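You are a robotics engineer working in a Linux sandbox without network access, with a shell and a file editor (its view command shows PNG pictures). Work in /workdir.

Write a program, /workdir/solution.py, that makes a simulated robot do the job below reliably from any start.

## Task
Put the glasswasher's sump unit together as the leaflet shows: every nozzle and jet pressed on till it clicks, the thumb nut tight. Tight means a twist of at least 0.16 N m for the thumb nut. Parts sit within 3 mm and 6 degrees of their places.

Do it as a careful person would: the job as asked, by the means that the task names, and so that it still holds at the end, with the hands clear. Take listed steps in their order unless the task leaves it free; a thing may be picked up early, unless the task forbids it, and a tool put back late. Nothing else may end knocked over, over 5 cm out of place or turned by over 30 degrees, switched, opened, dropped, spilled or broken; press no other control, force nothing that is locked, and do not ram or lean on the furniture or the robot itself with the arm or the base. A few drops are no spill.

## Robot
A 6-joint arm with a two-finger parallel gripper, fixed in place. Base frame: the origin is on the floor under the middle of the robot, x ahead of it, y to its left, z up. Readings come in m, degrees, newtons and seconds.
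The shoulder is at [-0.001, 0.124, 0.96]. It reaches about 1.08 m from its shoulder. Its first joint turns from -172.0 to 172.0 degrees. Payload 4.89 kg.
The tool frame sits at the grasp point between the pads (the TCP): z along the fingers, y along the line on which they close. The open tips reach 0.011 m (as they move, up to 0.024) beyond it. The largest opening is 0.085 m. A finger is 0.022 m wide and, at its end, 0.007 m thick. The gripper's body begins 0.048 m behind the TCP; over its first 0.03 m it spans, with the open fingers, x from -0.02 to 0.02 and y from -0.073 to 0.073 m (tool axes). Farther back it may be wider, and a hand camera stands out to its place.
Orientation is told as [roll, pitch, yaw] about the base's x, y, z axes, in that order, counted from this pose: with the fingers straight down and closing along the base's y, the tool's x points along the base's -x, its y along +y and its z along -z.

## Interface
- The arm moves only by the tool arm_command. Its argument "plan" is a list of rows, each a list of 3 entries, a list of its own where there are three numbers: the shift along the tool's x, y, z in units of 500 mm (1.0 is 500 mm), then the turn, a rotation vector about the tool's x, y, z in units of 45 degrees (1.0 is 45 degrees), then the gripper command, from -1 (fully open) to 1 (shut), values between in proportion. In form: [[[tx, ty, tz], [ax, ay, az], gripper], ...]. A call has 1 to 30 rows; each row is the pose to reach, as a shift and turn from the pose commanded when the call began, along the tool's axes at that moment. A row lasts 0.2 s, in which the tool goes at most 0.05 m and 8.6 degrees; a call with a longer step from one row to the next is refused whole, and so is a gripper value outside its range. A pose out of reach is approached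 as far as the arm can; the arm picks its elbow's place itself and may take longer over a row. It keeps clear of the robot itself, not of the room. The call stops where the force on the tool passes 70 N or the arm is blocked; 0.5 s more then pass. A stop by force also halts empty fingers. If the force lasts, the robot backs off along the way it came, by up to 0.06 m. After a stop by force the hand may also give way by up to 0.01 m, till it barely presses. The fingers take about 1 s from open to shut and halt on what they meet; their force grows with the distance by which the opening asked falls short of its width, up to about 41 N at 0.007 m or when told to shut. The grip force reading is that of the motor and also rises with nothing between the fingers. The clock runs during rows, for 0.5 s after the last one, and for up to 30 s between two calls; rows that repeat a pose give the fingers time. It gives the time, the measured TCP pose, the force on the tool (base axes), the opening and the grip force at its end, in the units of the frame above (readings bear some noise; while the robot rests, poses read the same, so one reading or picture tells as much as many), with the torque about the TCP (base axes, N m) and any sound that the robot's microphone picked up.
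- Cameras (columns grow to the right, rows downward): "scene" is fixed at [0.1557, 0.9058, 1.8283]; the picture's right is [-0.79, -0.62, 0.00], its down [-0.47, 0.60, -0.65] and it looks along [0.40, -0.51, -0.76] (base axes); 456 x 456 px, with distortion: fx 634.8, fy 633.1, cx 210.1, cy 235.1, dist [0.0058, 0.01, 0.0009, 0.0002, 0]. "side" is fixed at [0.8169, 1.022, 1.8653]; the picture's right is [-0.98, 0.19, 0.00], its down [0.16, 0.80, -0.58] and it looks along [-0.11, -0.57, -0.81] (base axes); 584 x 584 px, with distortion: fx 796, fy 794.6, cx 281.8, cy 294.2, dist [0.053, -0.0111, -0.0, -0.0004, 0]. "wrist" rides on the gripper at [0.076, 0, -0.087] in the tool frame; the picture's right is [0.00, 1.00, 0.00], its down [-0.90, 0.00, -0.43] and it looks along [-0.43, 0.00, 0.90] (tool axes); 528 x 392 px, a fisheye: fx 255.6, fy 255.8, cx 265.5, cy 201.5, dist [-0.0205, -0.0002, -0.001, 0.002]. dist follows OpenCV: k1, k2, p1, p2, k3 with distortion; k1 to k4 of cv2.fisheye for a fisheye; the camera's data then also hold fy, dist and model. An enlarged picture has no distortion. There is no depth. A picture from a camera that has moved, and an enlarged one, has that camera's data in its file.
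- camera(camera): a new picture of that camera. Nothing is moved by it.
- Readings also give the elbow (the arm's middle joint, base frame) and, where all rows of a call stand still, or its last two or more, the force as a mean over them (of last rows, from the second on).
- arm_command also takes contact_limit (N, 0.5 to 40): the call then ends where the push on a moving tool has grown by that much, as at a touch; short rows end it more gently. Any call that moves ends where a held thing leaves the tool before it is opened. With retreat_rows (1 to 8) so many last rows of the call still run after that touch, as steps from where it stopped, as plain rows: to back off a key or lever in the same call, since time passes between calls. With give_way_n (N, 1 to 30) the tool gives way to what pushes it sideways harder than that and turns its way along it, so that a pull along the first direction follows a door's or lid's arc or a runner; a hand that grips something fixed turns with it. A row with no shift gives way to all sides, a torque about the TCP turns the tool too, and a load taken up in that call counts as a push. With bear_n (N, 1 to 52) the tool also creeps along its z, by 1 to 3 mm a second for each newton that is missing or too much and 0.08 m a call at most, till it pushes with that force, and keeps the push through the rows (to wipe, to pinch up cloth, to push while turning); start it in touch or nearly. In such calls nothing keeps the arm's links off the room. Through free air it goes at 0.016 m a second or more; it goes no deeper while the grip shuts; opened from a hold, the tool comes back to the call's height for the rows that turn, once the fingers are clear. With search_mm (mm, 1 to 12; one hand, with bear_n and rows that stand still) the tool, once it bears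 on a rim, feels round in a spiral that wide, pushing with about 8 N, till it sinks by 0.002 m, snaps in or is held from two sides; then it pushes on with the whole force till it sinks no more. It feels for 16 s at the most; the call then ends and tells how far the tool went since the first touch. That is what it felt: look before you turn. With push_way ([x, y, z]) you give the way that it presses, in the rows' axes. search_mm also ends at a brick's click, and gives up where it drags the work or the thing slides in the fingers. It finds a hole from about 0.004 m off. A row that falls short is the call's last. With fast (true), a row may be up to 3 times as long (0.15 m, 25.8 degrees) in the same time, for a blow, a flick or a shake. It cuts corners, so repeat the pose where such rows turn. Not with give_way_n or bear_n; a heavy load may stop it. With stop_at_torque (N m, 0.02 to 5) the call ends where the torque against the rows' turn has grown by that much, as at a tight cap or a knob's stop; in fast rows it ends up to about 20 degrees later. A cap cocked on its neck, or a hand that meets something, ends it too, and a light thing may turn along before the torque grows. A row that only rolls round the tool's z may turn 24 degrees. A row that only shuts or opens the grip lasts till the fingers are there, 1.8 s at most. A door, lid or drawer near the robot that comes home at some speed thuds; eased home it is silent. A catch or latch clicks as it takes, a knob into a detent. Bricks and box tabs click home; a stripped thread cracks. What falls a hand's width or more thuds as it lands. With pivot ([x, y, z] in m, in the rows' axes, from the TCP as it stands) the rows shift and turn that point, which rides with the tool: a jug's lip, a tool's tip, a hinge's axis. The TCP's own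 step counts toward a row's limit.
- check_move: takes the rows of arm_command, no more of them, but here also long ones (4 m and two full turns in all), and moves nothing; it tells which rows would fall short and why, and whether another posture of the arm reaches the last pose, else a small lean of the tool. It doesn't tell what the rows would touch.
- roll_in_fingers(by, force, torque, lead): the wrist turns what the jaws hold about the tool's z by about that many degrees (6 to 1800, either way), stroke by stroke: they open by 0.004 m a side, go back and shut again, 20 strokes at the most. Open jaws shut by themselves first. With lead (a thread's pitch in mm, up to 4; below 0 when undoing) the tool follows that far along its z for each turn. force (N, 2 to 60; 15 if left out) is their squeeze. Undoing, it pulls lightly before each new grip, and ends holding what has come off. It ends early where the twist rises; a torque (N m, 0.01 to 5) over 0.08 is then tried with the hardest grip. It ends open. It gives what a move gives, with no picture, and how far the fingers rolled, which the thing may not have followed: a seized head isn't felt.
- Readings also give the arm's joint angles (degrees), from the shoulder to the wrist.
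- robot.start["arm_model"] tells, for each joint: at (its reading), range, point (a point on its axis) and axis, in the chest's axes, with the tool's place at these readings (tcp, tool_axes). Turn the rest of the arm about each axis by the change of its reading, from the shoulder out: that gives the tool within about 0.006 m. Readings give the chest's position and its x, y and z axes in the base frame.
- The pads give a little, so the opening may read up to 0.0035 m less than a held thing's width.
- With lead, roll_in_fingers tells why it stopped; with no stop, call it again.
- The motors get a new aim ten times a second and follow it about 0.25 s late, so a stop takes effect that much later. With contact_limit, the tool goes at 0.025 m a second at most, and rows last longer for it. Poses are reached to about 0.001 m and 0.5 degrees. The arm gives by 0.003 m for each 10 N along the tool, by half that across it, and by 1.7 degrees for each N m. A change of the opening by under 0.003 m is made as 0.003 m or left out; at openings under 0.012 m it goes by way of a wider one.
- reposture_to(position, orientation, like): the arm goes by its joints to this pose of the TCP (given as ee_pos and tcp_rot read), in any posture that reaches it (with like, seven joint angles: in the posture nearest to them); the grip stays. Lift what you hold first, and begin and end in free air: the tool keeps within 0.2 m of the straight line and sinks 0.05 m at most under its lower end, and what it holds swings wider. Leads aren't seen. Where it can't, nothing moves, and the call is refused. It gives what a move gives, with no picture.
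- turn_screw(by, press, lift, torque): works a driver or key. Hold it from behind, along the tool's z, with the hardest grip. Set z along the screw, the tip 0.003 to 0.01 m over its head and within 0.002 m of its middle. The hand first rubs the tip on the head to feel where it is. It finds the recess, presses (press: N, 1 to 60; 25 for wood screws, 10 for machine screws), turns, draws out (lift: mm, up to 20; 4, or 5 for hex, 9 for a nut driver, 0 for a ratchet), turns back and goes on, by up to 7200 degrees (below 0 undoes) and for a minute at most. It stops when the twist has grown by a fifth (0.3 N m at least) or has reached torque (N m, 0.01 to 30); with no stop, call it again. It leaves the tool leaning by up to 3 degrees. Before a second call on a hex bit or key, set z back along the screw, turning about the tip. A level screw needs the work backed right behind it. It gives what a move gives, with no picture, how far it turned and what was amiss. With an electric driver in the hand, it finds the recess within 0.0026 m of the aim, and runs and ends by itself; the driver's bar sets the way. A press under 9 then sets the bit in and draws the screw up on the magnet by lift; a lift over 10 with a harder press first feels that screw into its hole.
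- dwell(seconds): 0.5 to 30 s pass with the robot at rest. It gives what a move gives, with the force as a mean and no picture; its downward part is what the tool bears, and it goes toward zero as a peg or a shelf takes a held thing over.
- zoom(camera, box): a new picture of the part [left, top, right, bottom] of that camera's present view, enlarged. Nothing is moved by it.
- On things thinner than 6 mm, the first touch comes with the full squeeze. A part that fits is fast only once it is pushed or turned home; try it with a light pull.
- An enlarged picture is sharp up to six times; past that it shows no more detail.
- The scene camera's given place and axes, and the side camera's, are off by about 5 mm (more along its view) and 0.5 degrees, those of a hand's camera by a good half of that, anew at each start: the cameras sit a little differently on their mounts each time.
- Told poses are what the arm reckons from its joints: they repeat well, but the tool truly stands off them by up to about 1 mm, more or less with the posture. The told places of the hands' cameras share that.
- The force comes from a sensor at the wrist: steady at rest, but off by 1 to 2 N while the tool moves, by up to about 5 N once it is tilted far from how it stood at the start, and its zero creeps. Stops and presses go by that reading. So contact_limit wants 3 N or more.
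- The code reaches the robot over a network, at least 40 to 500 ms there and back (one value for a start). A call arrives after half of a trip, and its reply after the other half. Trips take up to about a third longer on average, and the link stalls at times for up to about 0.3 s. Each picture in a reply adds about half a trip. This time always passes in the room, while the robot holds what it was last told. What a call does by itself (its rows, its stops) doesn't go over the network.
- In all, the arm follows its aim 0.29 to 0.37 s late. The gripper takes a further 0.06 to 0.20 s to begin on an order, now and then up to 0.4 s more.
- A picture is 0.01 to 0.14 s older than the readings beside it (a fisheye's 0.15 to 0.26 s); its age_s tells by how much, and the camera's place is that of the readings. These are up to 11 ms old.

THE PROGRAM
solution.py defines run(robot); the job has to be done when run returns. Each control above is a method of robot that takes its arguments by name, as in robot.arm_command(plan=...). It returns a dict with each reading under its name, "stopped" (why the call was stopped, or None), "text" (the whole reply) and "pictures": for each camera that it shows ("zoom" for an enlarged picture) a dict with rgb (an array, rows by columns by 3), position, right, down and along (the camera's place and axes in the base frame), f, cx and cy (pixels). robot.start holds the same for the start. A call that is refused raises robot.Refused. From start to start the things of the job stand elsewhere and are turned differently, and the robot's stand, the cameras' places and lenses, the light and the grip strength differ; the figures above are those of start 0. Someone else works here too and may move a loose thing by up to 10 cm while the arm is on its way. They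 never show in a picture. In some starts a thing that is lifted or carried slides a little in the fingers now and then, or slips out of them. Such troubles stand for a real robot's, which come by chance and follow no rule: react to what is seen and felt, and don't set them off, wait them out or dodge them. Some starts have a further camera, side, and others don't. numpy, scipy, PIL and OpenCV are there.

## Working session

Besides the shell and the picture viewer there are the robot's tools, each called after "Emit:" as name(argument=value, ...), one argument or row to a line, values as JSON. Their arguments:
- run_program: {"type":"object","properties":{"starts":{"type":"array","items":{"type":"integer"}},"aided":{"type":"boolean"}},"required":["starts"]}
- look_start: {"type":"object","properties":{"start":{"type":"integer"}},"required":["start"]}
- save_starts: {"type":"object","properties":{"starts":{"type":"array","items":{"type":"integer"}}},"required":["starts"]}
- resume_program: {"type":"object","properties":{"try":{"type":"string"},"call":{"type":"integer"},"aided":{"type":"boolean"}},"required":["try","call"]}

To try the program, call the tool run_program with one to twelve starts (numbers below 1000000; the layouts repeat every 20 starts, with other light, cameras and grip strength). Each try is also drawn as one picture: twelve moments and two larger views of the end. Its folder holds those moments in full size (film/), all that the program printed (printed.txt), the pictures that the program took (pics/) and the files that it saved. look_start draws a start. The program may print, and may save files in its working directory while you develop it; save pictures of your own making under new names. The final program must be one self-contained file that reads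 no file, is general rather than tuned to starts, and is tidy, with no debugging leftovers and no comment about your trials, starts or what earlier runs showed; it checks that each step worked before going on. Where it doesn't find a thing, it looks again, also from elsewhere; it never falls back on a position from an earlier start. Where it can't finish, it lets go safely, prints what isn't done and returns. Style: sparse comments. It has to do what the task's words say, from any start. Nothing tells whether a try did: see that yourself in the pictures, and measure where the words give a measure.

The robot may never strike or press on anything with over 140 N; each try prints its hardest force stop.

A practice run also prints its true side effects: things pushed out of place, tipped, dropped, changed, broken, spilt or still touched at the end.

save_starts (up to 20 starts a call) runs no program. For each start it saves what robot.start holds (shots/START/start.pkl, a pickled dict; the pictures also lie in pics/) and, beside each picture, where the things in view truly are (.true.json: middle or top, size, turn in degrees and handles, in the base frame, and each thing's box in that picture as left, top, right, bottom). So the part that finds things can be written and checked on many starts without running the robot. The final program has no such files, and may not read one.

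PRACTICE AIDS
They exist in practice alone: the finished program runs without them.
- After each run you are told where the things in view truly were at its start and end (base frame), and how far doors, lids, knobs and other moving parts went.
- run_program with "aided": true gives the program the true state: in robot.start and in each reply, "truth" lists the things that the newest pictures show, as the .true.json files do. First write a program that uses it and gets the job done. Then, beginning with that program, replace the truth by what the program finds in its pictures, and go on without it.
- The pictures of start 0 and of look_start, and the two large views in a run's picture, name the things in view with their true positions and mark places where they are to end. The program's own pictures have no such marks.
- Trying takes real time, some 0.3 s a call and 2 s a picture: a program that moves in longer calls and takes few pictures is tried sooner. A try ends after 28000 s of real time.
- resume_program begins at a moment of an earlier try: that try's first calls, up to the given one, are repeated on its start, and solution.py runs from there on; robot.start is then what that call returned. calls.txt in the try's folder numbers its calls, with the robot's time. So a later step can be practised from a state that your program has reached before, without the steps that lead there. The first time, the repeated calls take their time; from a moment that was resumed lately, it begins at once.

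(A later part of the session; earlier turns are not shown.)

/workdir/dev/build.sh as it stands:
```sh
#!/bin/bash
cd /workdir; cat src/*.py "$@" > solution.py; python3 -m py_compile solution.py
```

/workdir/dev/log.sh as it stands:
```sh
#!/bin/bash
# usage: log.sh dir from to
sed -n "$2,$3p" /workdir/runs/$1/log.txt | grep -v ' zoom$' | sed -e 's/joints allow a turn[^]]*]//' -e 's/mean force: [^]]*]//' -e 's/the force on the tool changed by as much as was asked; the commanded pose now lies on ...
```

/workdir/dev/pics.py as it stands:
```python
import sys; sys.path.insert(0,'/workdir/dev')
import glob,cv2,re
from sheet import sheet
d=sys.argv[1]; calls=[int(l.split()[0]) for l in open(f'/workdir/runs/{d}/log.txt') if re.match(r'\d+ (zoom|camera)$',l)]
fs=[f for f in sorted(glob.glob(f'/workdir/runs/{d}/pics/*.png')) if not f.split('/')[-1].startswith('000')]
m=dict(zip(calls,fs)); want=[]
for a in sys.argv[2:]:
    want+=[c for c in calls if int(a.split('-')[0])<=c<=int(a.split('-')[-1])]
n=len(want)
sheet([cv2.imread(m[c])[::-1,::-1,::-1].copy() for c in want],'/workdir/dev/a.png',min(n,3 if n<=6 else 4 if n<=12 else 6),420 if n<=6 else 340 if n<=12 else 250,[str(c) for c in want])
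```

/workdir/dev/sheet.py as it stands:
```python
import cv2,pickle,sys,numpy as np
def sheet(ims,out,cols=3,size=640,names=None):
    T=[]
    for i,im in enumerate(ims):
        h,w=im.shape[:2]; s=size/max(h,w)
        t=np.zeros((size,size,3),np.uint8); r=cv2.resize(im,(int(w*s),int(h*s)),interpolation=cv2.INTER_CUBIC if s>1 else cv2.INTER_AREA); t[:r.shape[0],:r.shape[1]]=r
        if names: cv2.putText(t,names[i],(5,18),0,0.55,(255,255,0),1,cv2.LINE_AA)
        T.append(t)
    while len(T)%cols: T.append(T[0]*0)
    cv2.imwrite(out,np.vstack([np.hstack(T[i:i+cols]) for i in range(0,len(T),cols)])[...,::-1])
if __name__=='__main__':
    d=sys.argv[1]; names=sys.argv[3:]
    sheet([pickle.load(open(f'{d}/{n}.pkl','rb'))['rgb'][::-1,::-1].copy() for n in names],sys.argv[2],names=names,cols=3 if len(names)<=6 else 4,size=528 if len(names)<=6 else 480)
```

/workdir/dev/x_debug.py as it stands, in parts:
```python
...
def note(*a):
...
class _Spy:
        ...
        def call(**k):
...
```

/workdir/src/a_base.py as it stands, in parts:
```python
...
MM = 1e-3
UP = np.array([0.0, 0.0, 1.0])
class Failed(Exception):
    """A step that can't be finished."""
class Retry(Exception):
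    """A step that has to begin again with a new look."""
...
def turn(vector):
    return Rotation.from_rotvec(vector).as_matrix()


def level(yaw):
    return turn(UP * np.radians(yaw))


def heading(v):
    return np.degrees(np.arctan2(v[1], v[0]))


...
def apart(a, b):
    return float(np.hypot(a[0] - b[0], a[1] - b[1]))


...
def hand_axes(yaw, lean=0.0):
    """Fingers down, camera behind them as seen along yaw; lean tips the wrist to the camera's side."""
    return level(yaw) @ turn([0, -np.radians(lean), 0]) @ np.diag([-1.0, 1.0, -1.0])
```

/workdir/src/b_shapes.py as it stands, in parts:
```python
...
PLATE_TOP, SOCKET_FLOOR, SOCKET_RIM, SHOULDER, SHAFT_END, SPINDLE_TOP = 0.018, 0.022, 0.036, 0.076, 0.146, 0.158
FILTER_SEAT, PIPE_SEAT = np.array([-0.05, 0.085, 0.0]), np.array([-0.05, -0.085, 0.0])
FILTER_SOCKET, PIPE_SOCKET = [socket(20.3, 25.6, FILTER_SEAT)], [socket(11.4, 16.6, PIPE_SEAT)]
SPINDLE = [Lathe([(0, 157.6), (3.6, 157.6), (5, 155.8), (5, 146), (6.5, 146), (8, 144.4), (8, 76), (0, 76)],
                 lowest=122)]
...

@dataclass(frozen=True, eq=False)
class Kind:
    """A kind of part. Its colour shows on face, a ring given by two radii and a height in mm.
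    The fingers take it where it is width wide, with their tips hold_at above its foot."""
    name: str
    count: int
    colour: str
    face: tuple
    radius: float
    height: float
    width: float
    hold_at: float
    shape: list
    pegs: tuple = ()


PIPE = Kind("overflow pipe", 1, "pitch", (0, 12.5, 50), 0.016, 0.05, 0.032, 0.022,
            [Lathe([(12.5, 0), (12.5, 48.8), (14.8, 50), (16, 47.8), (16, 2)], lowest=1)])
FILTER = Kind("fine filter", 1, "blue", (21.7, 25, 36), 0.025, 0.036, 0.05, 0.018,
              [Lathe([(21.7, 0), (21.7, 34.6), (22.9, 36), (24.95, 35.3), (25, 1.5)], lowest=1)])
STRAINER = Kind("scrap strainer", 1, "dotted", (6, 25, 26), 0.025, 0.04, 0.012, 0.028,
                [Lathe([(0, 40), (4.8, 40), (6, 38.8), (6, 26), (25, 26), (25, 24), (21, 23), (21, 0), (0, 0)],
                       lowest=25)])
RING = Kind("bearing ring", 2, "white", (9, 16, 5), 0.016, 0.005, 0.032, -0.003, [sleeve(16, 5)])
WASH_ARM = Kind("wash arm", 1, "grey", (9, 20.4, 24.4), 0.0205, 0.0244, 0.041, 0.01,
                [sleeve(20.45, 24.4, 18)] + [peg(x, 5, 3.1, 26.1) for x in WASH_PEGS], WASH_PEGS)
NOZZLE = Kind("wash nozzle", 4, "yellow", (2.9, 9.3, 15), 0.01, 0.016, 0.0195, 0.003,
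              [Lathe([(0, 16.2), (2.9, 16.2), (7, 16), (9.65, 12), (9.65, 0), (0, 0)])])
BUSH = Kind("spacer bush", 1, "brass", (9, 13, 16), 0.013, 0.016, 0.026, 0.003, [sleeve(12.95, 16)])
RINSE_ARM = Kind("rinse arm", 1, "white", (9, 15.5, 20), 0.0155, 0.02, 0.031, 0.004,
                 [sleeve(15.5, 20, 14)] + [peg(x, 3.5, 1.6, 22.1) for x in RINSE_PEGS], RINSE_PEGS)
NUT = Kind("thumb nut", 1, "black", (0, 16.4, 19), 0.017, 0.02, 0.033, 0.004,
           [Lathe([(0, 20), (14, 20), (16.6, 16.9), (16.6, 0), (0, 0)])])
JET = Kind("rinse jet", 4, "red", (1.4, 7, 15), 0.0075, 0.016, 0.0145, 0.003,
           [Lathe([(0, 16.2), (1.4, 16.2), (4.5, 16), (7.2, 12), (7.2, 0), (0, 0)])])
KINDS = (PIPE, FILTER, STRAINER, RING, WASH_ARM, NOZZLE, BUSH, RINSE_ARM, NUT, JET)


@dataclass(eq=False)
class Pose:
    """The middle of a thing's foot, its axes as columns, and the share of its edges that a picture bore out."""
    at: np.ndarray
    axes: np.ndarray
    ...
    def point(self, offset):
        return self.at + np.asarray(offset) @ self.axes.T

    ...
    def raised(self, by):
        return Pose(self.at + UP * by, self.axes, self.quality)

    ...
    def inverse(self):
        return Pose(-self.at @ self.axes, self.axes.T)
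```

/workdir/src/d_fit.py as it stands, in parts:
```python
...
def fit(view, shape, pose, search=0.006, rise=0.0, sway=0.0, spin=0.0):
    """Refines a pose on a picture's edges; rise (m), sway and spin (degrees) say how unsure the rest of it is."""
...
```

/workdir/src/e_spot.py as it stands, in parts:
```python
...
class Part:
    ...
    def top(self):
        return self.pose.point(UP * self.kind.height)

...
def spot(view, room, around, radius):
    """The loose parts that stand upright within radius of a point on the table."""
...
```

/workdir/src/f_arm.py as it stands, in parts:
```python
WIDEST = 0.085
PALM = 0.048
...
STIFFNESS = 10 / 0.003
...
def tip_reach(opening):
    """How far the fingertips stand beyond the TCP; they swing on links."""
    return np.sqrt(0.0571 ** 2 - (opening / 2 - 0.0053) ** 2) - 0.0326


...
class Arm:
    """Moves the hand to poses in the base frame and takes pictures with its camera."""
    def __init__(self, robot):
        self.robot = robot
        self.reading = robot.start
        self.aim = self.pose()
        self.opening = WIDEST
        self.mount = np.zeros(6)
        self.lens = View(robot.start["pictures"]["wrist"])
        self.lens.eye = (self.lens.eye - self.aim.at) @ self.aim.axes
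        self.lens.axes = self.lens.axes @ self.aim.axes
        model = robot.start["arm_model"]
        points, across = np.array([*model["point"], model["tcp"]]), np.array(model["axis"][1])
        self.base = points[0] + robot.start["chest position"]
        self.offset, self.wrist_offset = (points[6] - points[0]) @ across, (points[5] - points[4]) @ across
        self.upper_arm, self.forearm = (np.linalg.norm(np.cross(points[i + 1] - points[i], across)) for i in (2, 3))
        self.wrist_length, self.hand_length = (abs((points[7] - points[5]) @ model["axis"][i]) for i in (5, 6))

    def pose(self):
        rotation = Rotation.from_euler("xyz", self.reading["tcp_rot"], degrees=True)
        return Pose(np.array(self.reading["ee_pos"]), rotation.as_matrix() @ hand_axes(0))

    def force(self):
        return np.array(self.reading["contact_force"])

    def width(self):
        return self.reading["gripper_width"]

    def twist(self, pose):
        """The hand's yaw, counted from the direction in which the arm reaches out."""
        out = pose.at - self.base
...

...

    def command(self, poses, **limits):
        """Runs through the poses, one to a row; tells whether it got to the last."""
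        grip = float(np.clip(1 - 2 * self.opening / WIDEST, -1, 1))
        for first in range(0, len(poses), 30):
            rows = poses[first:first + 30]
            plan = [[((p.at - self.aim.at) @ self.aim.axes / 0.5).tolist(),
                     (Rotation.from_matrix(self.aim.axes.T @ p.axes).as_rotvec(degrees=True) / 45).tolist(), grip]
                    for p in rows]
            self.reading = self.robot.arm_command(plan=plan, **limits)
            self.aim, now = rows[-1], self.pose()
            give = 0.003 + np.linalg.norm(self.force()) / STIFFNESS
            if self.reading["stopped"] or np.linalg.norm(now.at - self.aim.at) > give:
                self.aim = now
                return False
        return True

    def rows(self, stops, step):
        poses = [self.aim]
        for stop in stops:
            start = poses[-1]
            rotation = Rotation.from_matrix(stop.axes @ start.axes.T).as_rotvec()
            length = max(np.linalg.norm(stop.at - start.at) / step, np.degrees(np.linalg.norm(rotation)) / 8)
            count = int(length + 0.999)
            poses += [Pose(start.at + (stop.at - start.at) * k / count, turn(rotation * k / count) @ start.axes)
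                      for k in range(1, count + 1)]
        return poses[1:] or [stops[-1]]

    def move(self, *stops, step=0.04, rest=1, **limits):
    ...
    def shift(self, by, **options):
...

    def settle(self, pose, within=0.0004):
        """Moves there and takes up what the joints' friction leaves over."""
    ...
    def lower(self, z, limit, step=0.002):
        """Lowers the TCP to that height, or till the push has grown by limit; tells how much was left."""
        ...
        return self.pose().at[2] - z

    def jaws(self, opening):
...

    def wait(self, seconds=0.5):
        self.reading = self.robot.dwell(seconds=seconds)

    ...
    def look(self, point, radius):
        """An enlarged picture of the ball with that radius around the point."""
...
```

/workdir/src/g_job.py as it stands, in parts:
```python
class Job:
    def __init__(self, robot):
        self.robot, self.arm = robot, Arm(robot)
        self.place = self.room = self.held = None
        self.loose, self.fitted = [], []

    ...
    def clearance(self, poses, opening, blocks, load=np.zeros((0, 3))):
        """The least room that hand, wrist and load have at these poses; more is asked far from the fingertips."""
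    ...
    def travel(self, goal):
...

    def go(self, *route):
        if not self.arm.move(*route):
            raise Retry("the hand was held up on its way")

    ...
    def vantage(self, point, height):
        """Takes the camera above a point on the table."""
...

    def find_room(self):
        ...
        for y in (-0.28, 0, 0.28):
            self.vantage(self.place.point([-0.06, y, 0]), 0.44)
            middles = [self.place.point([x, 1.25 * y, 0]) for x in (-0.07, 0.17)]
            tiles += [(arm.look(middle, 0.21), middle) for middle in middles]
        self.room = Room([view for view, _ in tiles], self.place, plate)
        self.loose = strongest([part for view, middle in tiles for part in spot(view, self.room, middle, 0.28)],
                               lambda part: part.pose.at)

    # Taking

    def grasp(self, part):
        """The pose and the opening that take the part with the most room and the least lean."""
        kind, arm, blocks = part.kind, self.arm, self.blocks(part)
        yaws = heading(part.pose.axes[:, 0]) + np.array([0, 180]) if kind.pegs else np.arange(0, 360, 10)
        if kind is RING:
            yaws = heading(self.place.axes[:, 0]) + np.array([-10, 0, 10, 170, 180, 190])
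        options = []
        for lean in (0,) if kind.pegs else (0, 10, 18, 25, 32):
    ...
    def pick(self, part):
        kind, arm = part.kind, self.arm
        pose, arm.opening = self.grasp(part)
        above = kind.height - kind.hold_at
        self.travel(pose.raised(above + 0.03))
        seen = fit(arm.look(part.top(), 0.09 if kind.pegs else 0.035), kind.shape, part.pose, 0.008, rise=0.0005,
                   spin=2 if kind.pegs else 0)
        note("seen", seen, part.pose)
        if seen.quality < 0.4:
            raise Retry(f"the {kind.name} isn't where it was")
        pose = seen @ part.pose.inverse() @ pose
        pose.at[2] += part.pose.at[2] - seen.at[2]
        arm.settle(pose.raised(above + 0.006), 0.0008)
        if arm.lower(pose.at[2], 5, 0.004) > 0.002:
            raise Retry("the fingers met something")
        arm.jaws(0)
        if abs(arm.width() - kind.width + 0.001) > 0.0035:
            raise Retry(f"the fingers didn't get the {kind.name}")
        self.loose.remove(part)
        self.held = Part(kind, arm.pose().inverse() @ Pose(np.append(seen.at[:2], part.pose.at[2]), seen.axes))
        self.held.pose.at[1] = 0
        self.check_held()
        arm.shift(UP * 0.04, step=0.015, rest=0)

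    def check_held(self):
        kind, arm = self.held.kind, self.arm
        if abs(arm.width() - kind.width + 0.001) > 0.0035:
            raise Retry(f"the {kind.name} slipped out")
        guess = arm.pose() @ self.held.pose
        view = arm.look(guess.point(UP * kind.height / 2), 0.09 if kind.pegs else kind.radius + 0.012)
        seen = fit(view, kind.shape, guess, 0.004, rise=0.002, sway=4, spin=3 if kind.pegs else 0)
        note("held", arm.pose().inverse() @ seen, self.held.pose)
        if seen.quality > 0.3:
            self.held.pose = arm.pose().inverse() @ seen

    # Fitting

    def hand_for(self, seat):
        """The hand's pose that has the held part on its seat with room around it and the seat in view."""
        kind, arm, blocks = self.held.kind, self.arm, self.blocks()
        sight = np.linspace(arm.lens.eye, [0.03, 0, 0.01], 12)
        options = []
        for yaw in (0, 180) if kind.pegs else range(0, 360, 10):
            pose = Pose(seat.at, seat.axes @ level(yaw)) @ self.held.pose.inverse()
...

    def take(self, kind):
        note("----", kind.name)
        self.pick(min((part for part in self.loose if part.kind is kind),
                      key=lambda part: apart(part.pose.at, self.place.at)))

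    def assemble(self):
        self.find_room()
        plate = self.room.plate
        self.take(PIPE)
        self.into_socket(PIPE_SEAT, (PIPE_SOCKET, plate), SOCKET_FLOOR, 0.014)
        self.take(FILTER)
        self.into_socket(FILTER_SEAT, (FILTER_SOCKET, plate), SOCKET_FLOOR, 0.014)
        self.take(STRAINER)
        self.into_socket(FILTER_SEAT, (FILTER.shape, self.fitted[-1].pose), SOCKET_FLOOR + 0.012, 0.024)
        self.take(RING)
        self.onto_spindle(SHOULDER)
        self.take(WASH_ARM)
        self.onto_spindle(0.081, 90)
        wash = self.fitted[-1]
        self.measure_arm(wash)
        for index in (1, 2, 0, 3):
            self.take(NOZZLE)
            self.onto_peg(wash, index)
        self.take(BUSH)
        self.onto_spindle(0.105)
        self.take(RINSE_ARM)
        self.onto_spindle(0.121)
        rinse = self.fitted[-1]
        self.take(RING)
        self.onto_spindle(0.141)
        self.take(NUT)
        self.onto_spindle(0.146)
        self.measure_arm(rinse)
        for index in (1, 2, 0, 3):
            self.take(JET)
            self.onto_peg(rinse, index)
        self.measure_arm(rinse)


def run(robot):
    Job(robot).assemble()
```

View /workdir/dev/a.png

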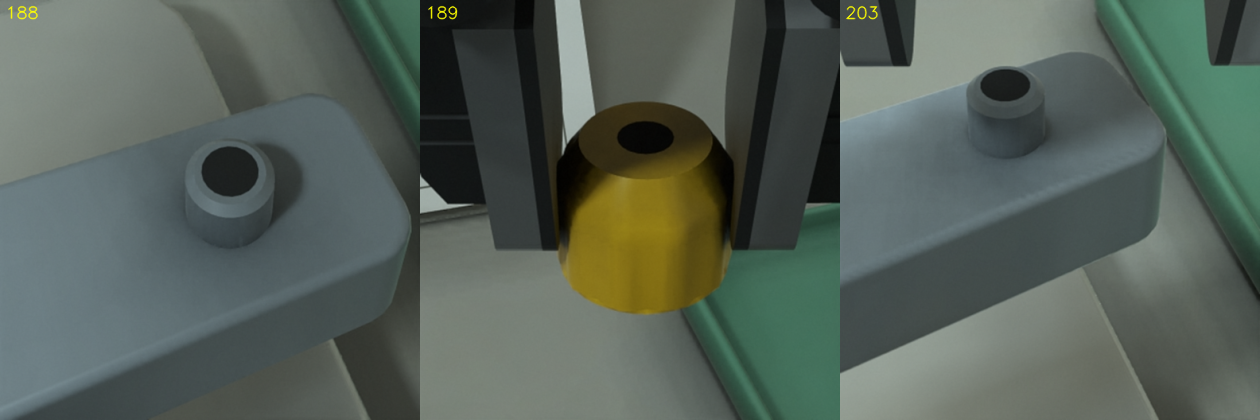

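```bash
cd /workdir && python3 - <<'E'
s=open('src/f_arm.py').read()
a=s.index('    def command(self'); b=s.index('    def rows(self')
s=s[:a]+'''    def call(self, control, **arguments):
        self.reading = control(**arguments)
        self.clicks += any(sound in str(self.reading.get("heard")) for sound in ("snap", "click"))

    def command(self, poses, **limits):
        """Runs through the poses, one to a row; tells whether it got to the last."""
        grip = float(np.clip(1 - 2 * self.opening / WIDEST, -1, 1))
        for first in range(0, len(poses), 30):
            rows = poses[first:first + 30]
            plan = [[((p.at - self.aim.at) @ self.aim.axes / 0.5).tolist(),
                     (Rotation.from_matrix(self.aim.axes.T @ p.axes).as_rotvec(degrees=True) / 45).tolist(), grip]
                    for p in rows]
            self.call(self.robot.arm_command, plan=plan, **limits)
            self.aim, now = rows[-1], self.pose()
            give = 0.007 + 2 * np.linalg.norm(self.force()) / STIFFNESS
            if self.reading["stopped"] or np.linalg.norm(now.at - self.aim.at) > give:
                self.aim = now
                return False
        return True

'''+s[b:]
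s=s.replace("        self.opening = WIDEST\n","        self.opening, self.clicks = WIDEST, 0\n")
s=s.replace("self.reading = self.robot.dwell(seconds=seconds)","self.call(self.robot.dwell, seconds=seconds)")
s=s.replace('''    def wait(self''','''    def screw(self, torque):
        """Turns the nut between the fingers on for a while; tells whether its twist rose to the torque."""
        self.call(self.robot.roll_in_fingers, by=1800, force=20, torque=torque, lead=THREAD_PITCH / MM)
        self.aim, self.opening = self.pose(), self.width()
        return "rose to the torque" in self.reading["text"]

    def wait(self''')
open('src/f_arm.py','w').write(s)

s=open('src/b_shapes.py').read()
s=s.replace('''

@dataclass(eq=False)
class Pose:''','''

@dataclass(frozen=True, eq=False)
class Seat:
    """Where a part goes, in the axes of its carrier (None for the plate).
    The guide is the socket, spindle or peg that takes it, and begins mouth above the seat."""
    kind: Kind
    carrier: Kind
    offset: np.ndarray
    mouth: float
    guide: list
    yaw: float = 0.0


def on_spindle(kind, height, yaw=0.0):
    return Seat(kind, None, UP * height, SPINDLE_TOP - height, SPINDLE, yaw)


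def on_pegs(kind, arm, height):
    return [Seat(kind, arm, np.array([arm.pegs[k] * MM, 0, height]), 0.008, [arm.shape[k + 1]]) for k in (1, 2, 0, 3)]


LEAFLET = [Seat(PIPE, None, PIPE_SEAT + UP * SOCKET_FLOOR, 0.014, PIPE_SOCKET),
           Seat(FILTER, None, FILTER_SEAT + UP * SOCKET_FLOOR, 0.014, FILTER_SOCKET),
           Seat(STRAINER, FILTER, UP * 0.012, 0.024, FILTER.shape),
           on_spindle(RING, SHOULDER),
           on_spindle(WASH_ARM, 0.081, 90),
           *on_pegs(NOZZLE, WASH_ARM, 0.018),
           on_spindle(BUSH, 0.105),
           on_spindle(RINSE_ARM, 0.121),
           on_spindle(RING, 0.141),
           on_spindle(NUT, SHAFT_END),
           *on_pegs(JET, RINSE_ARM, 0.014)]
THREAD_PITCH, NUT_TORQUE, HARDEST_PRESS = 0.0015, 0.28, 52


@dataclass(eq=False)
class Pose:''')
s=s.replace("0.01, 0.016, 0.0195, 0.003,","0.01, 0.016, 0.0195, 0.002,").replace("0.016, 0.0145, 0.003,","0.016, 0.0145, 0.002,")
open('src/b_shapes.py','w').write(s)

s=open('src/g_job.py').read()
a=s.index('    # Fitting')
s=s[:a]+'''    def take(self, kind):
        note("----", kind.name)
        if not any(part.kind is kind for part in self.loose):
            self.search(kind)
        self.pick(min((part for part in self.loose if part.kind is kind),
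                      key=lambda part: apart(part.pose.at, self.place.at)))

    # Fitting

    def carrier(self, seat):
        return next((part.pose for part in self.fitted if part.kind is seat.carrier), self.room.plate)

    def target(self, seat):
        return self.carrier(seat) @ Pose(seat.offset, level(seat.yaw))

    def roomiest(self, choices, opening):
        """Of several lists of poses, the index of the one with room for the hand and little turning to do."""
        arm, blocks = self.arm, self.blocks()
        sight = np.linspace(arm.lens.eye, [0.02, 0, 0], 12)
        efforts = [abs(arm.twist(poses[0])) + abs(arm.twist(poses[0]) - arm.twist(arm.aim)) for poses in choices]
        return int(np.argmax([min(self.clearance(poses, opening, blocks, sight), 0.012) - 1e-5 * effort
                              for poses, effort in zip(choices, efforts)]))

    def bring(self, seat):
        """Looks at the seat and the held part and lines them up; gives the hand's pose with the part home."""
        arm, kind, carrier = self.arm, seat.kind, self.carrier(seat)
        spins = [Pose(np.zeros(3), level(yaw)) for yaw in range(0, 360, 180 if kind.pegs else 10)]
        choices = []
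        for spin in spins:
            home = self.target(seat) @ spin @ self.held.pose.inverse()
            aside = level(heading(home.axes[:, 1]) - 90) @ [0.03, 0.035 * bool(kind.pegs), seat.mouth + 0.03]
            choices.append([home.raised(0.015), home.raised(0.1), Pose(home.at + aside, home.axes)])
        best = self.roomiest(choices, kind.width + 0.012)
        self.travel(choices[best][-1])
        self.check_grip()
        view = arm.look(self.target(seat).point(UP * seat.mouth), kind.radius + 0.012)
        seen = fit(view, seat.guide, carrier, 0.008, rise=0.0003)
        note("seat", seen, carrier)
        if seen.quality < 0.45:
            raise Retry(f"the seat of the {kind.name} isn't where it was")
        target = Pose(np.append(seen.point(seat.offset)[:2], self.target(seat).at[2]), self.target(seat).axes)
        self.check_held()
        home = target @ spins[best] @ self.held.pose.inverse()
        self.go(home.raised(seat.mouth + 0.02), rest=0)
        arm.settle(home.raised(seat.mouth + 0.004))
        self.check_grip()
        return target, home

    def put(self, seat):
        arm, kind = self.arm, seat.kind
        target, home = self.bring(seat)
        lowest = self.room.table + SPINDLE_TOP - PALM + 0.003 if seat.guide is SPINDLE else 0
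        left = arm.lower(max(home.at[2] - 0.001, lowest), 6, 0.004 if seat.mouth > 0.03 else 0.0015)
        note("left", left)
        if left > {NOZZLE: 0.007, JET: 0.007, NUT: 0.0117, RING: 0.007}.get(kind, 0.004):
            arm.shift(UP * (seat.mouth + 0.015 - left), step=0.01)
            raise Retry(f"the {kind.name} didn't go on")
        part, self.held = Part(kind, target), None
        if kind is NUT:
            if not any(arm.screw(NUT_TORQUE) for _ in range(5)):
                raise Failed("the thumb nut doesn't get tight")
        else:
            arm.jaws(kind.width + 0.012)
        self.go(arm.aim.raised(target.at[2] + max(kind.height, seat.mouth) + 0.045 - arm.aim.at[2]), step=0.02)
        if kind in (NOZZLE, JET):
            self.press(part)
        self.fitted.append(part)
        view = arm.look(part.top(), kind.radius + 0.015)
        note("done", fit(view, kind.shape[:1], part.pose, 0.004, rise=0.003, sway=3), part.pose)
        if kind.pegs or kind in (NOZZLE, JET, NUT):
            self.measure_arms()

    def press(self, part):
        """Presses a nozzle or jet home with the tips of the shut fingers."""
        arm, clicks = self.arm, self.arm.clicks
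        homes = [Pose(part.top() + UP * tip_reach(0), hand_axes(yaw)) for yaw in range(0, 360, 10)]
        home = homes[self.roomiest([[pose] for pose in homes], 0)]
        arm.opening = 0
        self.travel(home.raised(0.02))
        arm.settle(home.raised(0.009), 0.001)
        note("proud", arm.lower(home.at[2], 4))
        while arm.clicks == clicks and arm.force()[2] < HARDEST_PRESS and arm.aim.at[2] > home.at[2] - 0.035:
            drift = (arm.pose().at - home.at) * [1, 1, 0]
            if not arm.command([Pose(arm.aim.at - k * (0.7 * drift + UP * 0.004), arm.aim.axes) for k in (0.5, 1)]):
                break
        self.go(home.raised(0.015), step=0.008)
        note("clicked", arm.clicks - clicks)

    def measure_arms(self):
        self.arm.opening = WIDEST
        self.vantage(self.room.plate.point([0, 0, 0]), 0.38)
        view = self.arm.look(self.room.plate.point(UP * 0.12), 0.15)
        for part in self.fitted:
            if part.kind.pegs:
                seen = fit(view, part.kind.shape, part.pose, 0.003, spin=4)
                note("arm", seen, part.pose)
                part.pose = seen

    def recover(self):
        arm = self.arm
        arm.shift(UP * 0.03, step=0.01)
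        if not self.held:
            arm.opening = WIDEST

    def assemble(self):
        self.find_room()
        for seat in LEAFLET:
            for _ in range(4):
                try:
                    if not self.held:
                        self.take(seat.kind)
                    self.put(seat)
                    break
                except Retry as trouble:
                    note("RETRY", trouble)
                    print("Trying again:", trouble)
                    self.recover()
            else:
                raise Failed(f"the {seat.kind.name} couldn't be fitted")


def run(robot):
    try:
        Job(robot).assemble()
    except Failed as failure:
        print("Not done:", failure)
'''
s=s.replace('''    def go(self, *route):
        if not self.arm.move(*route):''','''    def go(self, *route, **options):
        if not self.arm.move(*route, **options):''')
s=s.replace('''        if seen.quality < 0.4:
            raise Retry(f"the {kind.name} isn't where it was")
''','''        self.loose.remove(part)
        self.last_seen = part.pose.at
        if seen.quality < 0.4:
            raise Retry(f"the {kind.name} isn't where it was")
''').replace('''            raise Retry(f"the fingers didn't get the {kind.name}")
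        self.loose.remove(part)
''','''            arm.jaws(opening)
            raise Retry(f"the fingers didn't get the {kind.name}")
''').replace('''        pose, arm.opening = self.grasp(part)
''','''        pose, opening = self.grasp(part)
        arm.opening = opening
''').replace('''        self.check_held()
        arm.shift(UP * 0.04''','''        arm.shift(UP * 0.04''').replace('''    def check_held(self):
        kind, arm = self.held.kind, self.arm
        if abs(arm.width() - kind.width + 0.001) > 0.0035:
            raise Retry(f"the {kind.name} slipped out")
''','''    def check_grip(self):
        kind = self.held.kind
        if self.arm.width() < 0.003:
            self.held = None
            raise Retry(f"the {kind.name} slipped out")

    def check_held(self):
        kind, arm = self.held.kind, self.arm
''').replace("self.place = self.room = self.held = None","self.place = self.room = self.held = self.last_seen = None")
s=s.replace('''    # Taking
''','''    def scan(self, middle, height, radius):
        """Looks at a patch of the table and takes stock of the loose parts on it."""
        self.arm.opening = WIDEST
        self.vantage(middle, height)
        found = spot(self.arm.look(middle, radius), self.room, middle, 1.3 * radius)
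        note("scan", [(p.kind.name, p.pose.at.round(3).tolist()) for p in found])
        self.loose = found + [part for part in self.loose if apart(part.pose.at, middle) > 0.6 * radius
                              and all(apart(part.pose.at, new.pose.at) > 0.012 for new in found)]

    def search(self, kind):
        """Looks for a part around where it was last, then all over the table."""
        last = np.append((self.place.at if self.last_seen is None else self.last_seen)[:2], self.room.table)
        patches = [self.place.point([x, y, 0]) for x in (-0.12, 0.15) for y in np.linspace(-0.42, 0.36, 4)]
        for middle in [last] + sorted(patches, key=lambda patch: apart(patch, last)):
            self.scan(middle, 0.36, 0.18)
            if any(part.kind is kind for part in self.loose):
                return
        raise Failed(f"no {kind.name} is to be seen")

    # Taking
''')
open('src/g_job.py','w').write(s)
E
dev/build.sh dev/x_debug.py
```

```text
(no output)
```

Emit:
run_program(
  starts=[21,22,23,25],
)

```text
start 21: the program ran to its end; ended at 344 s after 233 calls; force stops 0; side effects: none; picture: runs/009_start21/film.png
truly, at the start (base frame, m): sump plate middle [0.704, 0.136, 0.799], turned -88.0 degrees; fine filter middle [0.825, -0.094, 0.744], turned -90.0 degrees; scrap strainer middle [0.825, -0.168, 0.746], turned -90.0 degrees; overflow pipe middle [0.819, -0.232, 0.751], turned -90.0 degrees; bearing ring middle [0.821, 0.35, 0.736], turned -89.0 degrees; wash arm middle [0.733, 0.482, 0.739], turned -179.0 degrees; spacer bush middle [0.552, 0.225, 0.728], turned -87.0 degrees; rinse arm middle [0.734, 0.415, 0.737], turned -179.0 degrees; bearing ring middle [0.746, 0.349, 0.736], turned -89.0 degrees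; wash nozzle middle [0.547, -0.154, 0.728], turned 168.0 degrees; wash nozzle middle [0.552, 0.024, 0.728], turned -147.0 degrees; wash nozzle middle [0.547, -0.328, 0.728], turned -59.0 degrees; wash nozzle middle [0.918, -0.295, 0.728], turned -159.0 degrees; rinse jet middle [0.604, -0.331, 0.728], turned 2.0 degrees; rinse jet middle [0.815, -0.358, 0.728], turned 174.0 degrees; rinse jet middle [0.533, -0.015, 0.728], turned -177.0 degrees
truly, at the end (base frame, m): sump plate middle [0.704, 0.136, 0.799], turned -88.0 degrees; fine filter middle [0.651, 0.22, 0.76], turned -58.0 degrees; scrap strainer middle [0.651, 0.22, 0.774], turned -58.0 degrees; overflow pipe middle [0.657, 0.049, 0.767], turned -48.0 degrees; bearing ring middle [0.821, 0.35, 0.736], turned -89.0 degrees; wash arm middle [0.704, 0.137, 0.813], turned 92.0 degrees; spacer bush middle [0.552, 0.225, 0.728], turned -87.0 degrees; rinse arm middle [0.734, 0.415, 0.737], turned -179.0 degrees; bearing ring middle [0.705, 0.137, 0.797], turned -110.0 degrees; wash nozzle middle [0.803, 0.286, 0.728], turned -11.0 degrees; wash nozzle middle [0.687, 0.108, 0.752], turned 60.0 degrees; wash nozzle middle [0.737, -0.016, 0.73], turned 89.0 degrees; wash nozzle middle [0.847, -0.296, 0.728], turned -166.0 degrees; rinse jet middle [0.604, -0.331, 0.728], turned 2.0 degrees; rinse jet middle [0.815, -0.358, 0.728], turned 174.0 degrees; rinse jet middle [0.533, -0.015, 0.728], turned -177.0 degrees
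Trying again: the bearing ring didn't go on
Trying again: the wash nozzle isn't where it was
Trying again: no room to take the wash nozzle
Trying again: no room to take the wash nozzle
Trying again: no room to take the wash nozzle
Trying again: no room to take the wash nozzle
Not done: the wash nozzle couldn't be fitted

start 22: the program ran to its end; ended at 379 s after 245 calls; force stops 0; side effects: arms wash1 is still touched; picture: runs/009_start22/film.png
truly, at the start (base frame, m): sump plate middle [0.567, 0.034, 0.799], turned -90.0 degrees; fine filter middle [0.675, -0.194, 0.744], turned -90.0 degrees; scrap strainer middle [0.382, -0.293, 0.74], turned -103.0 degrees; overflow pipe middle [0.651, -0.43, 0.745], turned 73.0 degrees; bearing ring middle [0.65, 0.243, 0.736], turned -91.0 degrees; wash arm middle [0.567, 0.379, 0.739], turned 179.0 degrees; spacer bush middle [0.391, 0.006, 0.728], turned -146.0 degrees; rinse arm middle [0.566, 0.311, 0.737], turned 179.0 degrees; bearing ring middle [0.575, 0.244, 0.736], turned -91.0 degrees; wash nozzle middle [0.44, -0.183, 0.734], turned 124.0 degrees; wash nozzle middle [0.581, -0.421, 0.728], turned -37.0 degrees; wash nozzle middle [0.421, 0.064, 0.728], turned -93.0 degrees; wash nozzle middle [0.389, -0.059, 0.728], turned -23.0 degrees; rinse jet middle [0.439, -0.224, 0.734], turned -51.0 degrees; rinse jet middle [0.391, -0.128, 0.728], turned 103.0 degrees; rinse jet middle [0.489, -0.436, 0.728], turned -84.0 degrees
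truly, at the end (base frame, m): sump plate middle [0.567, 0.034, 0.799], turned -90.0 degrees; fine filter middle [0.517, 0.119, 0.76], turned -80.0 degrees; scrap strainer middle [0.517, 0.12, 0.774], turned -43.0 degrees; overflow pipe middle [0.517, -0.051, 0.767], turned 104.0 degrees; bearing ring middle [0.65, 0.243, 0.736], turned -91.0 degrees; wash arm middle [0.567, 0.035, 0.813], turned 85.0 degrees; spacer bush middle [0.391, 0.006, 0.728], turned -146.0 degrees; rinse arm middle [0.566, 0.311, 0.737], turned 179.0 degrees; bearing ring middle [0.567, 0.035, 0.797], turned -117.0 degrees; wash nozzle middle [0.395, -0.149, 0.73], turned -123.0 degrees; wash nozzle middle [0.59, 0.15, 0.898], turned 54.0 degrees; wash nozzle middle [0.561, -0.025, 0.826], turned -88.0 degrees; wash nozzle middle [0.591, 0.145, 0.75], turned -107.0 degrees; rinse jet middle [0.187, -0.053, 0.053], turned -59.0 degrees; rinse jet middle [0.391, -0.128, 0.728], turned 103.0 degrees; rinse jet middle [0.489, -0.436, 0.728], turned -84.0 degrees
Trying again: the wash nozzle slipped out
Trying again: the wash nozzle isn't where it was
Trying again: the seat of the wash nozzle isn't where it was
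Trying again: the seat of the wash nozzle isn't where it was
Trying again: the seat of the wash nozzle isn't where it was
Not done: the wash nozzle couldn't be fitted

start 23: the program ran to its end; ended at 388 s after 218 calls; force stops 0; side effects: arms rinse0 on the floor; picture: runs/009_start23/film.png
truly, at the start (base frame, m): sump plate middle [0.617, 0.184, 0.799], turned -90.0 degrees; fine filter middle [0.723, -0.036, 0.744], turned -92.0 degrees; scrap strainer middle [0.721, -0.11, 0.746], turned -92.0 degrees; overflow pipe middle [0.759, -0.261, 0.745], turned -85.0 degrees; bearing ring middle [0.7, 0.402, 0.736], turned -88.0 degrees; wash arm middle [0.619, 0.529, 0.739], turned -172.0 degrees; spacer bush middle [0.46, 0.306, 0.728], turned -68.0 degrees; rinse arm middle [0.612, 0.465, 0.737], turned -178.0 degrees; bearing ring middle [0.625, 0.399, 0.736], turned -88.0 degrees; wash nozzle middle [0.485, -0.127, 0.734], turned -24.0 degrees; wash nozzle middle [0.774, 0.071, 0.728], turned 9.0 degrees; wash nozzle middle [0.899, -0.082, 0.728], turned 67.0 degrees; wash nozzle middle [0.431, -0.138, 0.728], turned 146.0 degrees; rinse jet middle [0.438, -0.025, 0.728], turned -44.0 degrees; rinse jet middle [0.472, 0.076, 0.728], turned -1.0 degrees; rinse jet middle [0.685, -0.272, 0.728], turned -9.0 degrees
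truly, at the end (base frame, m): sump plate middle [0.617, 0.184, 0.799], turned -90.0 degrees; fine filter middle [0.567, 0.269, 0.76], turned -61.0 degrees; scrap strainer middle [0.567, 0.269, 0.774], turned -61.0 degrees; overflow pipe middle [0.566, 0.099, 0.767], turned -45.0 degrees; bearing ring middle [0.7, 0.402, 0.736], turned -88.0 degrees; wash arm middle [0.617, 0.183, 0.813], turned 88.0 degrees; spacer bush middle [0.46, 0.306, 0.728], turned -68.0 degrees; rinse arm middle [0.612, 0.465, 0.737], turned -178.0 degrees; bearing ring middle [0.617, 0.184, 0.797], turned -101.0 degrees; wash nozzle middle [0.729, -0.131, 0.736], turned -172.0 degrees; wash nozzle middle [0.615, 0.124, 0.826], turned 16.0 degrees; wash nozzle middle [0.595, 0.239, 0.752], turned -65.0 degrees; wash nozzle middle [0.431, -0.138, 0.728], turned 146.0 degrees; rinse jet middle [0.806, 0.02, 0.007], turned -3.0 degrees; rinse jet middle [0.472, 0.076, 0.728], turned -1.0 degrees; rinse jet middle [0.685, -0.272, 0.728], turned -9.0 degrees
Trying again: the wash nozzle slipped out
Trying again: the fingers met something
Trying again: the wash nozzle isn't where it was
Trying again: the wash nozzle isn't where it was
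Trying again: the wash nozzle isn't where it was
Trying again: the wash nozzle isn't where it was
Not done: the wash nozzle couldn't be fitted

start 25: the program ran to its end; ended at 93 s after 49 calls; force stops 0; side effects: none; picture: runs/009_start25/film.png
truly, at the start (base frame, m): sump plate middle [0.667, 0.184, 0.799], turned -90.0 degrees; fine filter middle [0.775, -0.044, 0.744], turned -90.0 degrees; scrap strainer middle [0.637, -0.287, 0.74], turned -122.0 degrees; overflow pipe middle [0.889, -0.261, 0.745], turned 167.0 degrees; bearing ring middle [0.758, 0.405, 0.736], turned -88.0 degrees; wash arm middle [0.669, 0.536, 0.739], turned -178.0 degrees; spacer bush middle [0.82, 0.275, 0.728], turned -159.0 degrees; rinse arm middle [0.671, 0.468, 0.737], turned -178.0 degrees; bearing ring middle [0.683, 0.403, 0.736], turned -88.0 degrees; wash nozzle middle [0.757, -0.275, 0.728], turned 3.0 degrees; wash nozzle middle [0.875, -0.19, 0.728], turned 31.0 degrees; wash nozzle middle [0.491, 0.147, 0.728], turned 10.0 degrees; wash nozzle middle [0.481, -0.242, 0.728], turned 66.0 degrees; rinse jet middle [0.482, -0.126, 0.728], turned 161.0 degrees; rinse jet middle [0.539, -0.294, 0.728], turned -81.0 degrees; rinse jet middle [0.819, 0.188, 0.728], turned -121.0 degrees
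truly, at the end (base frame, m): sump plate middle [0.647, 0.161, 0.799], turned -90.0 degrees; fine filter middle [0.775, -0.044, 0.744], turned -90.0 degrees; scrap strainer middle [0.637, -0.287, 0.74], turned -122.0 degrees; overflow pipe middle [0.889, -0.261, 0.745], turned 167.0 degrees; bearing ring middle [0.758, 0.405, 0.736], turned -88.0 degrees; wash arm middle [0.669, 0.536, 0.739], turned -178.0 degrees; spacer bush middle [0.82, 0.275, 0.728], turned -159.0 degrees; rinse arm middle [0.671, 0.468, 0.737], turned -178.0 degrees; bearing ring middle [0.683, 0.403, 0.736], turned -88.0 degrees; wash nozzle middle [0.757, -0.275, 0.728], turned 3.0 degrees; wash nozzle middle [0.875, -0.19, 0.728], turned 31.0 degrees; wash nozzle middle [0.491, 0.147, 0.728], turned 10.0 degrees; wash nozzle middle [0.481, -0.242, 0.728], turned 66.0 degrees; rinse jet middle [0.482, -0.126, 0.728], turned 161.0 degrees; rinse jet middle [0.539, -0.294, 0.728], turned -81.0 degrees; rinse jet middle [0.819, 0.188, 0.728], turned -121.0 degrees
Trying again: the overflow pipe isn't where it was
Trying again: the overflow pipe isn't where it was
Trying again: the overflow pipe isn't where it was
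Trying again: the overflow pipe isn't where it was
Not done: the overflow pipe couldn't be fitted
```

```bash
cd /workdir && n=$(grep -n -m1 -- '---- wash nozzle' runs/009_start21/log.txt | cut -d: -f1); dev/log.sh 009_start21 $((n+8)) $((n+40)) 200; n=$(grep -n -m1 -- 'RETRY' runs/009_start21/log.txt | cut -d: -f1); echo; dev/log.sh 009_start21 $((n-9)) $((n)) 200; echo;  for s in 22 23; do n=$(grep -n -m1 -- 'RETRY' runs/009_start$s/log.txt | cut -d: -f1); dev/log.sh 009_start$s $((n-8)) $((n)) 200; echo; done; grep '^#' runs/009_start25/log.txt | cut -c1-200
```

```text
134 mv 10 t=206 [736.5 79.0 881.2] [0.0 0.1 1.8] F [0.3 0.2 0.8] M [-0.03 0.02 -0.01] w=19.5 | 
# seat q=0.91 at=[704.7 136.8 800.6] d=[0.4 -0.8 0.0] r=[-0.0 -0.0 -0.0]
# held q=0.69 at=[0.9 -0.1 25.3] d=[0.5 -0.1 -0.2] r=[-0.1 0.0 -0.0]
137 mv 1 t=207 [707.6 76.6 871.9] [-0.5 -0.1 1.8] F [0.0 0.5 0.2] M [-0.03 -0.02 0.0] w=19.5 | 
138 mv 2 t=208 [707.5 76.5 855.8] [-0.5 0.0 1.8] F [0.2 -0.1 1.0] M [0.03 0.01 0.0] w=19.5 | 
139 mv 2 t=210 [707.2 77.5 856.0] [-0.5 -0.1 1.8] F [0.1 -0.1 0.8] M [0.04 0.0 0.0] w=19.5 | 
140 mv 2 t=211 [707.2 77.5 856.0] [-0.5 -0.1 1.8] F [0.1 -0.4 1.0] M [0.07 -0.01 0.0] w=19.5 | 
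141 mv 2 t=212 [707.7 76.6 855.7] [-0.5 -0.1 1.8] F [0.1 0.3 0.5] M [-0.03 -0.01 0.0] w=19.5 | 
142 mv 10 lim=6 t=214 [708.0 76.2 846.9] [-0.5 -0.1 1.8] F [0.0 -0.3 1.6] M [0.0 -0.03 0.0] w=19.5 |  stopped in row 10: TOUCH
# left 4.0
143 mv 1 t=216 [708.0 76.2 845.6] [-0.5 -0.1 1.8] F [-0.1 0.3 0.0] M [-0.01 -0.04 0.01] w=31.7 |  
144 mv 3 t=217 [707.7 76.5 878.9] [-0.5 0.0 1.8] F [-0.2 -0.4 -0.1] M [0.09 -0.04 -0.03] w=31.7 | 
145 mv 4 t=218 [706.8 77.1 878.1] [0.0 0.2 -0.1] F [0.0 0.3 -0.1] M [-0.03 -0.02 0.0] w=0.0 | 
146 mv 2 t=220 [706.9 76.9 867.7] [0.0 0.1 -0.1] F [0.0 0.2 0.8] M [-0.02 -0.02 0.0] w=0.0 | 
147 mv 6 lim=4 t=221 [706.7 76.8 858.9] [0.0 0.2 -0.1] F [0.0 0.0 0.5] M [0.01 -0.01 0.0] w=0.0 | 
# proud 0.1
148 mv 2 t=222 [706.7 77.2 855.3] [0.0 0.2 -0.1] F [0.1 0.3 0.5] M [-0.02 -0.01 0.0] w=0.0 | 
149 mv 2 t=224 [706.6 77.2 851.0] [0.0 0.2 -0.1] F [0.0 -0.4 0.6] M [0.06 -0.02 -0.01] w=0.0 | 
150 mv 2 t=225 [706.9 76.4 847.1] [0.0 0.1 -0.1] F [-0.2 0.4 1.4] M [-0.05 -0.04 0.0] w=0.0 | 
151 mv 2 t=226 [707.2 76.4 846.3] [-0.2 -0.1 -0.1] F [-1.2 -2.0 9.0] M [-0.05 -0.03 0.04] w=0.0 | 
152 mv 2 t=227 [707.2 76.3 845.9] [-0.2 -0.4 0.0] F [-0.8 -0.7 14.7] M [-0.02 -0.04 0.04] w=0.0 | 
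153 mv 2 t=228 [707.2 76.2 845.8] [-0.2 -0.5 0.0] F [-1.3 -2.9 22.9] M [-0.02 -0.01 0.08] w=0.0 | 
154 mv 2 t=229 [707.1 76.2 845.5] [-0.3 -0.8 0.0] F [-0.5 -4.2 30.9] M [0.01 -0.01 0.04] w=0.0 | 
155 mv 2 t=230 [707.2 76.1 845.0] [-0.2 -1.0 0.2] F [-2.8 -4.0 39.4] M [-0.01 -0.03 0.09] w=0.0 | 
156 mv 2 t=231 [707.3 76.1 844.9] [-0.3 -1.2 0.3] F [-3.7 -6.1 45.7] M [-0.02 -0.01 0.16] w=0.0 | 
157 mv 8 t=234 [706.5 77.1 873.9] [-0.1 -0.1 0.0] F [-0.4 0.1 -0.5] M [0.0 -0.07 -0.03] w=0.0 | 
# clicked 0
# done q=0.17 at=[701.7 77.4 819.0] d=[-4.8 0.6 0.4] r=[0.1 -0.5 -0.0]
159 mv 9 t=236 [778.9 137.2 1011.9] [-0.1 -0.5 0.0] F [-0.6 -0.7 0.1] M [0.11 -0.11 -0.01] w=85.1 | 

# held q=0.77 at=[0.3 0.1 20.2] d=[0.3 0.1 -0.2] r=[-0.2 0.1 0.0]
93 mv 1 t=141 [704.2 137.2 917.9] [-0.1 -0.3 -8.6] F [0.0 0.4 0.2] M [-0.02 -0.02 0.0] w=31.7 | 
94 mv 2 t=142 [704.7 137.3 901.7] [-0.1 -0.3 -8.6] F [-0.3 -0.3 1.0] M [0.05 -0.07 0.0] w=31.7 | 
95 mv 2 t=143 [704.8 137.3 901.9] [-0.1 -0.3 -8.6] F [-0.1 -0.3 0.8] M [0.06 -0.04 0.0] w=31.7 | 
96 mv 2 t=144 [703.9 136.4 901.9] [-0.1 -0.3 -8.6] F [0.0 -0.2 0.7] M [0.05 -0.01 -0.01] w=31.7 | 
97 mv 2 t=146 [705.0 136.7 901.7] [-0.1 -0.3 -8.6] F [-0.2 0.2 0.7] M [-0.02 -0.04 0.0] w=31.7 | 
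98 mv 19 lim=6 t=148 [705.1 137.0 883.2] [-0.1 -0.3 -8.6] F [0.0 0.5 0.3] M [-0.05 -0.03 -0.01] w=31.7 |  stopped in row 7: TOUCH
# left 50.7
99 mv 6 t=149 [704.4 136.8 929.0] [-0.1 -0.3 -8.6] F [-0.5 0.5 -0.2] M [-0.05 -0.09 -0.03] w=31.7 | 
# RETRY the bearing ring didn't go on

# seen q=0.60 at=[439.8 -183.5 726.0] d=[0.4 0.5 0.0] r=[-0.0 0.0 -0.0]
177 mv 3 t=272 [439.0 -183.3 772.8] [-0.1 0.1 -89.9] F [0.6 0.1 0.1] M [-0.02 0.08 0.0] w=33.6 | 
178 mv 2 t=274 [439.9 -184.3 771.7] [-0.1 0.1 -89.9] F [0.4 -0.2 0.3] M [0.02 0.06 -0.01] w=33.6 | 
179 mv 2 t=275 [440.3 -183.2 772.6] [-0.1 0.1 -89.9] F [0.7 0.1 0.0] M [-0.02 0.09 -0.02] w=33.6 | 
180 mv 7 lim=5 t=277 [440.1 -183.0 752.7] [-0.1 0.1 -89.9] F [0.3 -0.1 0.6] M [0.01 0.04 0.0] w=33.6 | 
181 mv 1 t=282 [439.6 -183.0 752.9] [-0.2 0.1 -90.2] F [-2.6 0.4 0.7] M [-0.01 0.1 -0.17] w=21.8 |  
182 mv 3 t=284 [439.7 -183.0 791.3] [-0.4 0.2 -89.9] F [-0.2 0.0 -3.0] M [0.06 0.22 -0.04] w=22.1 | 
183 mv 8 t=286 [579.9 -109.6 883.5] [-0.2 0.0 -69.2] F [0.3 -0.1 -0.3] M [0.01 0.04 -0.01] w=0.0 |  heard: thud thud thud
# RETRY the wash nozzle slipped out

141 mv 19 t=252 [484.6 -126.5 796.2] [-0.2 0.1 -90.0] F [-0.7 -0.6 -0.3] M [0.08 -0.11 -0.01] w=33.3 | 
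# seen q=0.66 at=[485.1 -127.2 726.2] d=[0.6 0.1 0.1] r=[-0.0 0.0 0.0]
143 mv 3 t=254 [485.4 -127.4 772.6] [-0.1 0.1 -89.9] F [0.2 -0.4 0.2] M [0.02 0.02 0.02] w=33.3 | 
144 mv 7 lim=5 t=257 [485.7 -127.4 752.0] [-0.1 0.1 -89.9] F [-0.5 -0.1 0.7] M [0.01 -0.09 0.0] w=33.3 | 
145 mv 1 t=262 [485.2 -127.6 752.2] [-0.2 0.1 -90.6] F [-2.6 -0.9 0.1] M [-0.01 0.02 -0.39] w=21.5 |  
146 mv 3 t=264 [485.0 -127.2 791.3] [-0.4 0.2 -90.3] F [0.0 0.3 -3.7] M [-0.02 0.04 -0.2] w=22.4 | 
147 mv 19 t=269 [647.1 244.1 883.2] [-0.2 -0.1 -0.5] F [0.0 -0.2 0.4] M [0.01 -0.01 0.01] w=0.0 |  heard: thud thud thud thud
# RETRY the wash nozzle slipped out

# ---- overflow pipe
# seen q=0.09 at=[885.6, -266.3, 714.2] d=[-8.0, 2.0, -0.0] r=[-0.0, -0.0, -0.0]
# RETRY the overflow pipe isn't where it was
# ---- overflow pipe
# scan [('overflow pipe', [0.892, -0.266, 0.714]), ('wash nozzle', [0.759, -0.28, 0.714])]
# seen q=0.34 at=[885.0, -269.4, 714.4] d=[-7.3, -2.9, 0.1] r=[-0.0, 0.0, 0.0]
# RETRY the overflow pipe isn't where it was
# ---- overflow pipe
# scan [('overflow pipe', [0.892, -0.267, 0.714]), ('wash nozzle', [0.759, -0.28, 0.714])]
# seen q=0.40 at=[884.9, -269.0, 714.4] d=[-7.2, -1.9, 0.2] r=[-0.0, 0.0, 0.0]
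# RETRY the overflow pipe isn't where it was
# ---- overflow pipe
# scan [('overflow pipe', [0.892, -0.267, 0.714]), ('wash nozzle', [0.759, -0.28, 0.714])]
# seen q=0.39 at=[885.0, -269.1, 714.3] d=[-7.3, -2.0, 0.1] r=[-0.0, 0.0, 0.0]
# RETRY the overflow pipe isn't where it was
# mount [0.0, 0.0, 0.0, 0.0, 0.0, 0.0] cpu 17
```

```bash
cd /workdir && cat > dev/x_pos.py <<'E'


def run(robot):
    arm=Arm(robot); rng=np.random.default_rng(1)
    def err(p):
        n=arm.pose(); return np.r_[(n.at-p.at)*1000,Rotation.from_matrix(n.axes@p.axes.T).as_rotvec(degrees=True)]
    def f(e): return ' '.join(f'{x:5.1f}' for x in e)
    def mv(*stops,step=0.03,rest=1,**k): arm.command(arm.rows(stops,step)+[stops[-1]]*rest,**k)
    out=open('log.txt','w')
    for trial in range(4):
        p=Pose(np.array([0.66,0.2,0.98])+rng.uniform(-.05,.05,3)*[1,1,0],hand_axes(rng.uniform(-80,40)))
        mv(p.raised(0.03)); print('top   ',f(err(p.raised(0.03))),file=out)
        for k in range(2):
            mv(p.raised(0.015),p,step=0.008); print('down  ',f(err(p)),file=out)
        arm.wait(1); print('wait  ',f(err(p)),file=out)
        for k in range(2):
            rows=[Pose(p.at+r*np.array([np.cos(a),np.sin(a),0])*0.002,turn(np.radians(1.5)*r*np.array([np.cos(a),np.sin(a),0]))@p.axes) for r,a in zip(np.linspace(1,0,16),np.arange(16)*np.pi/2)]
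            arm.command(rows+[p]); print('dither',f(err(p)),file=out)
        for k in range(1,4):
            mv(p.raised(-0.003*k),step=0.0015,contact_limit=5); print('slow  ',f(err(arm.aim)),file=out)
        if trial==0:
            q=arm.aim
            for d in [.3,.6,.9,1.2,1.5,1.8,1.5,1.2,.9,.6,.3,0,0,0]:
                mv(Pose(q.at+[d/1000,0,0],q.axes)); print('x',d,f(err(q)),file=out)
E
dev/build.sh dev/x_pos.py; python3 dev/pics.py 009_start21 158-160
```

```text
(no output)
```

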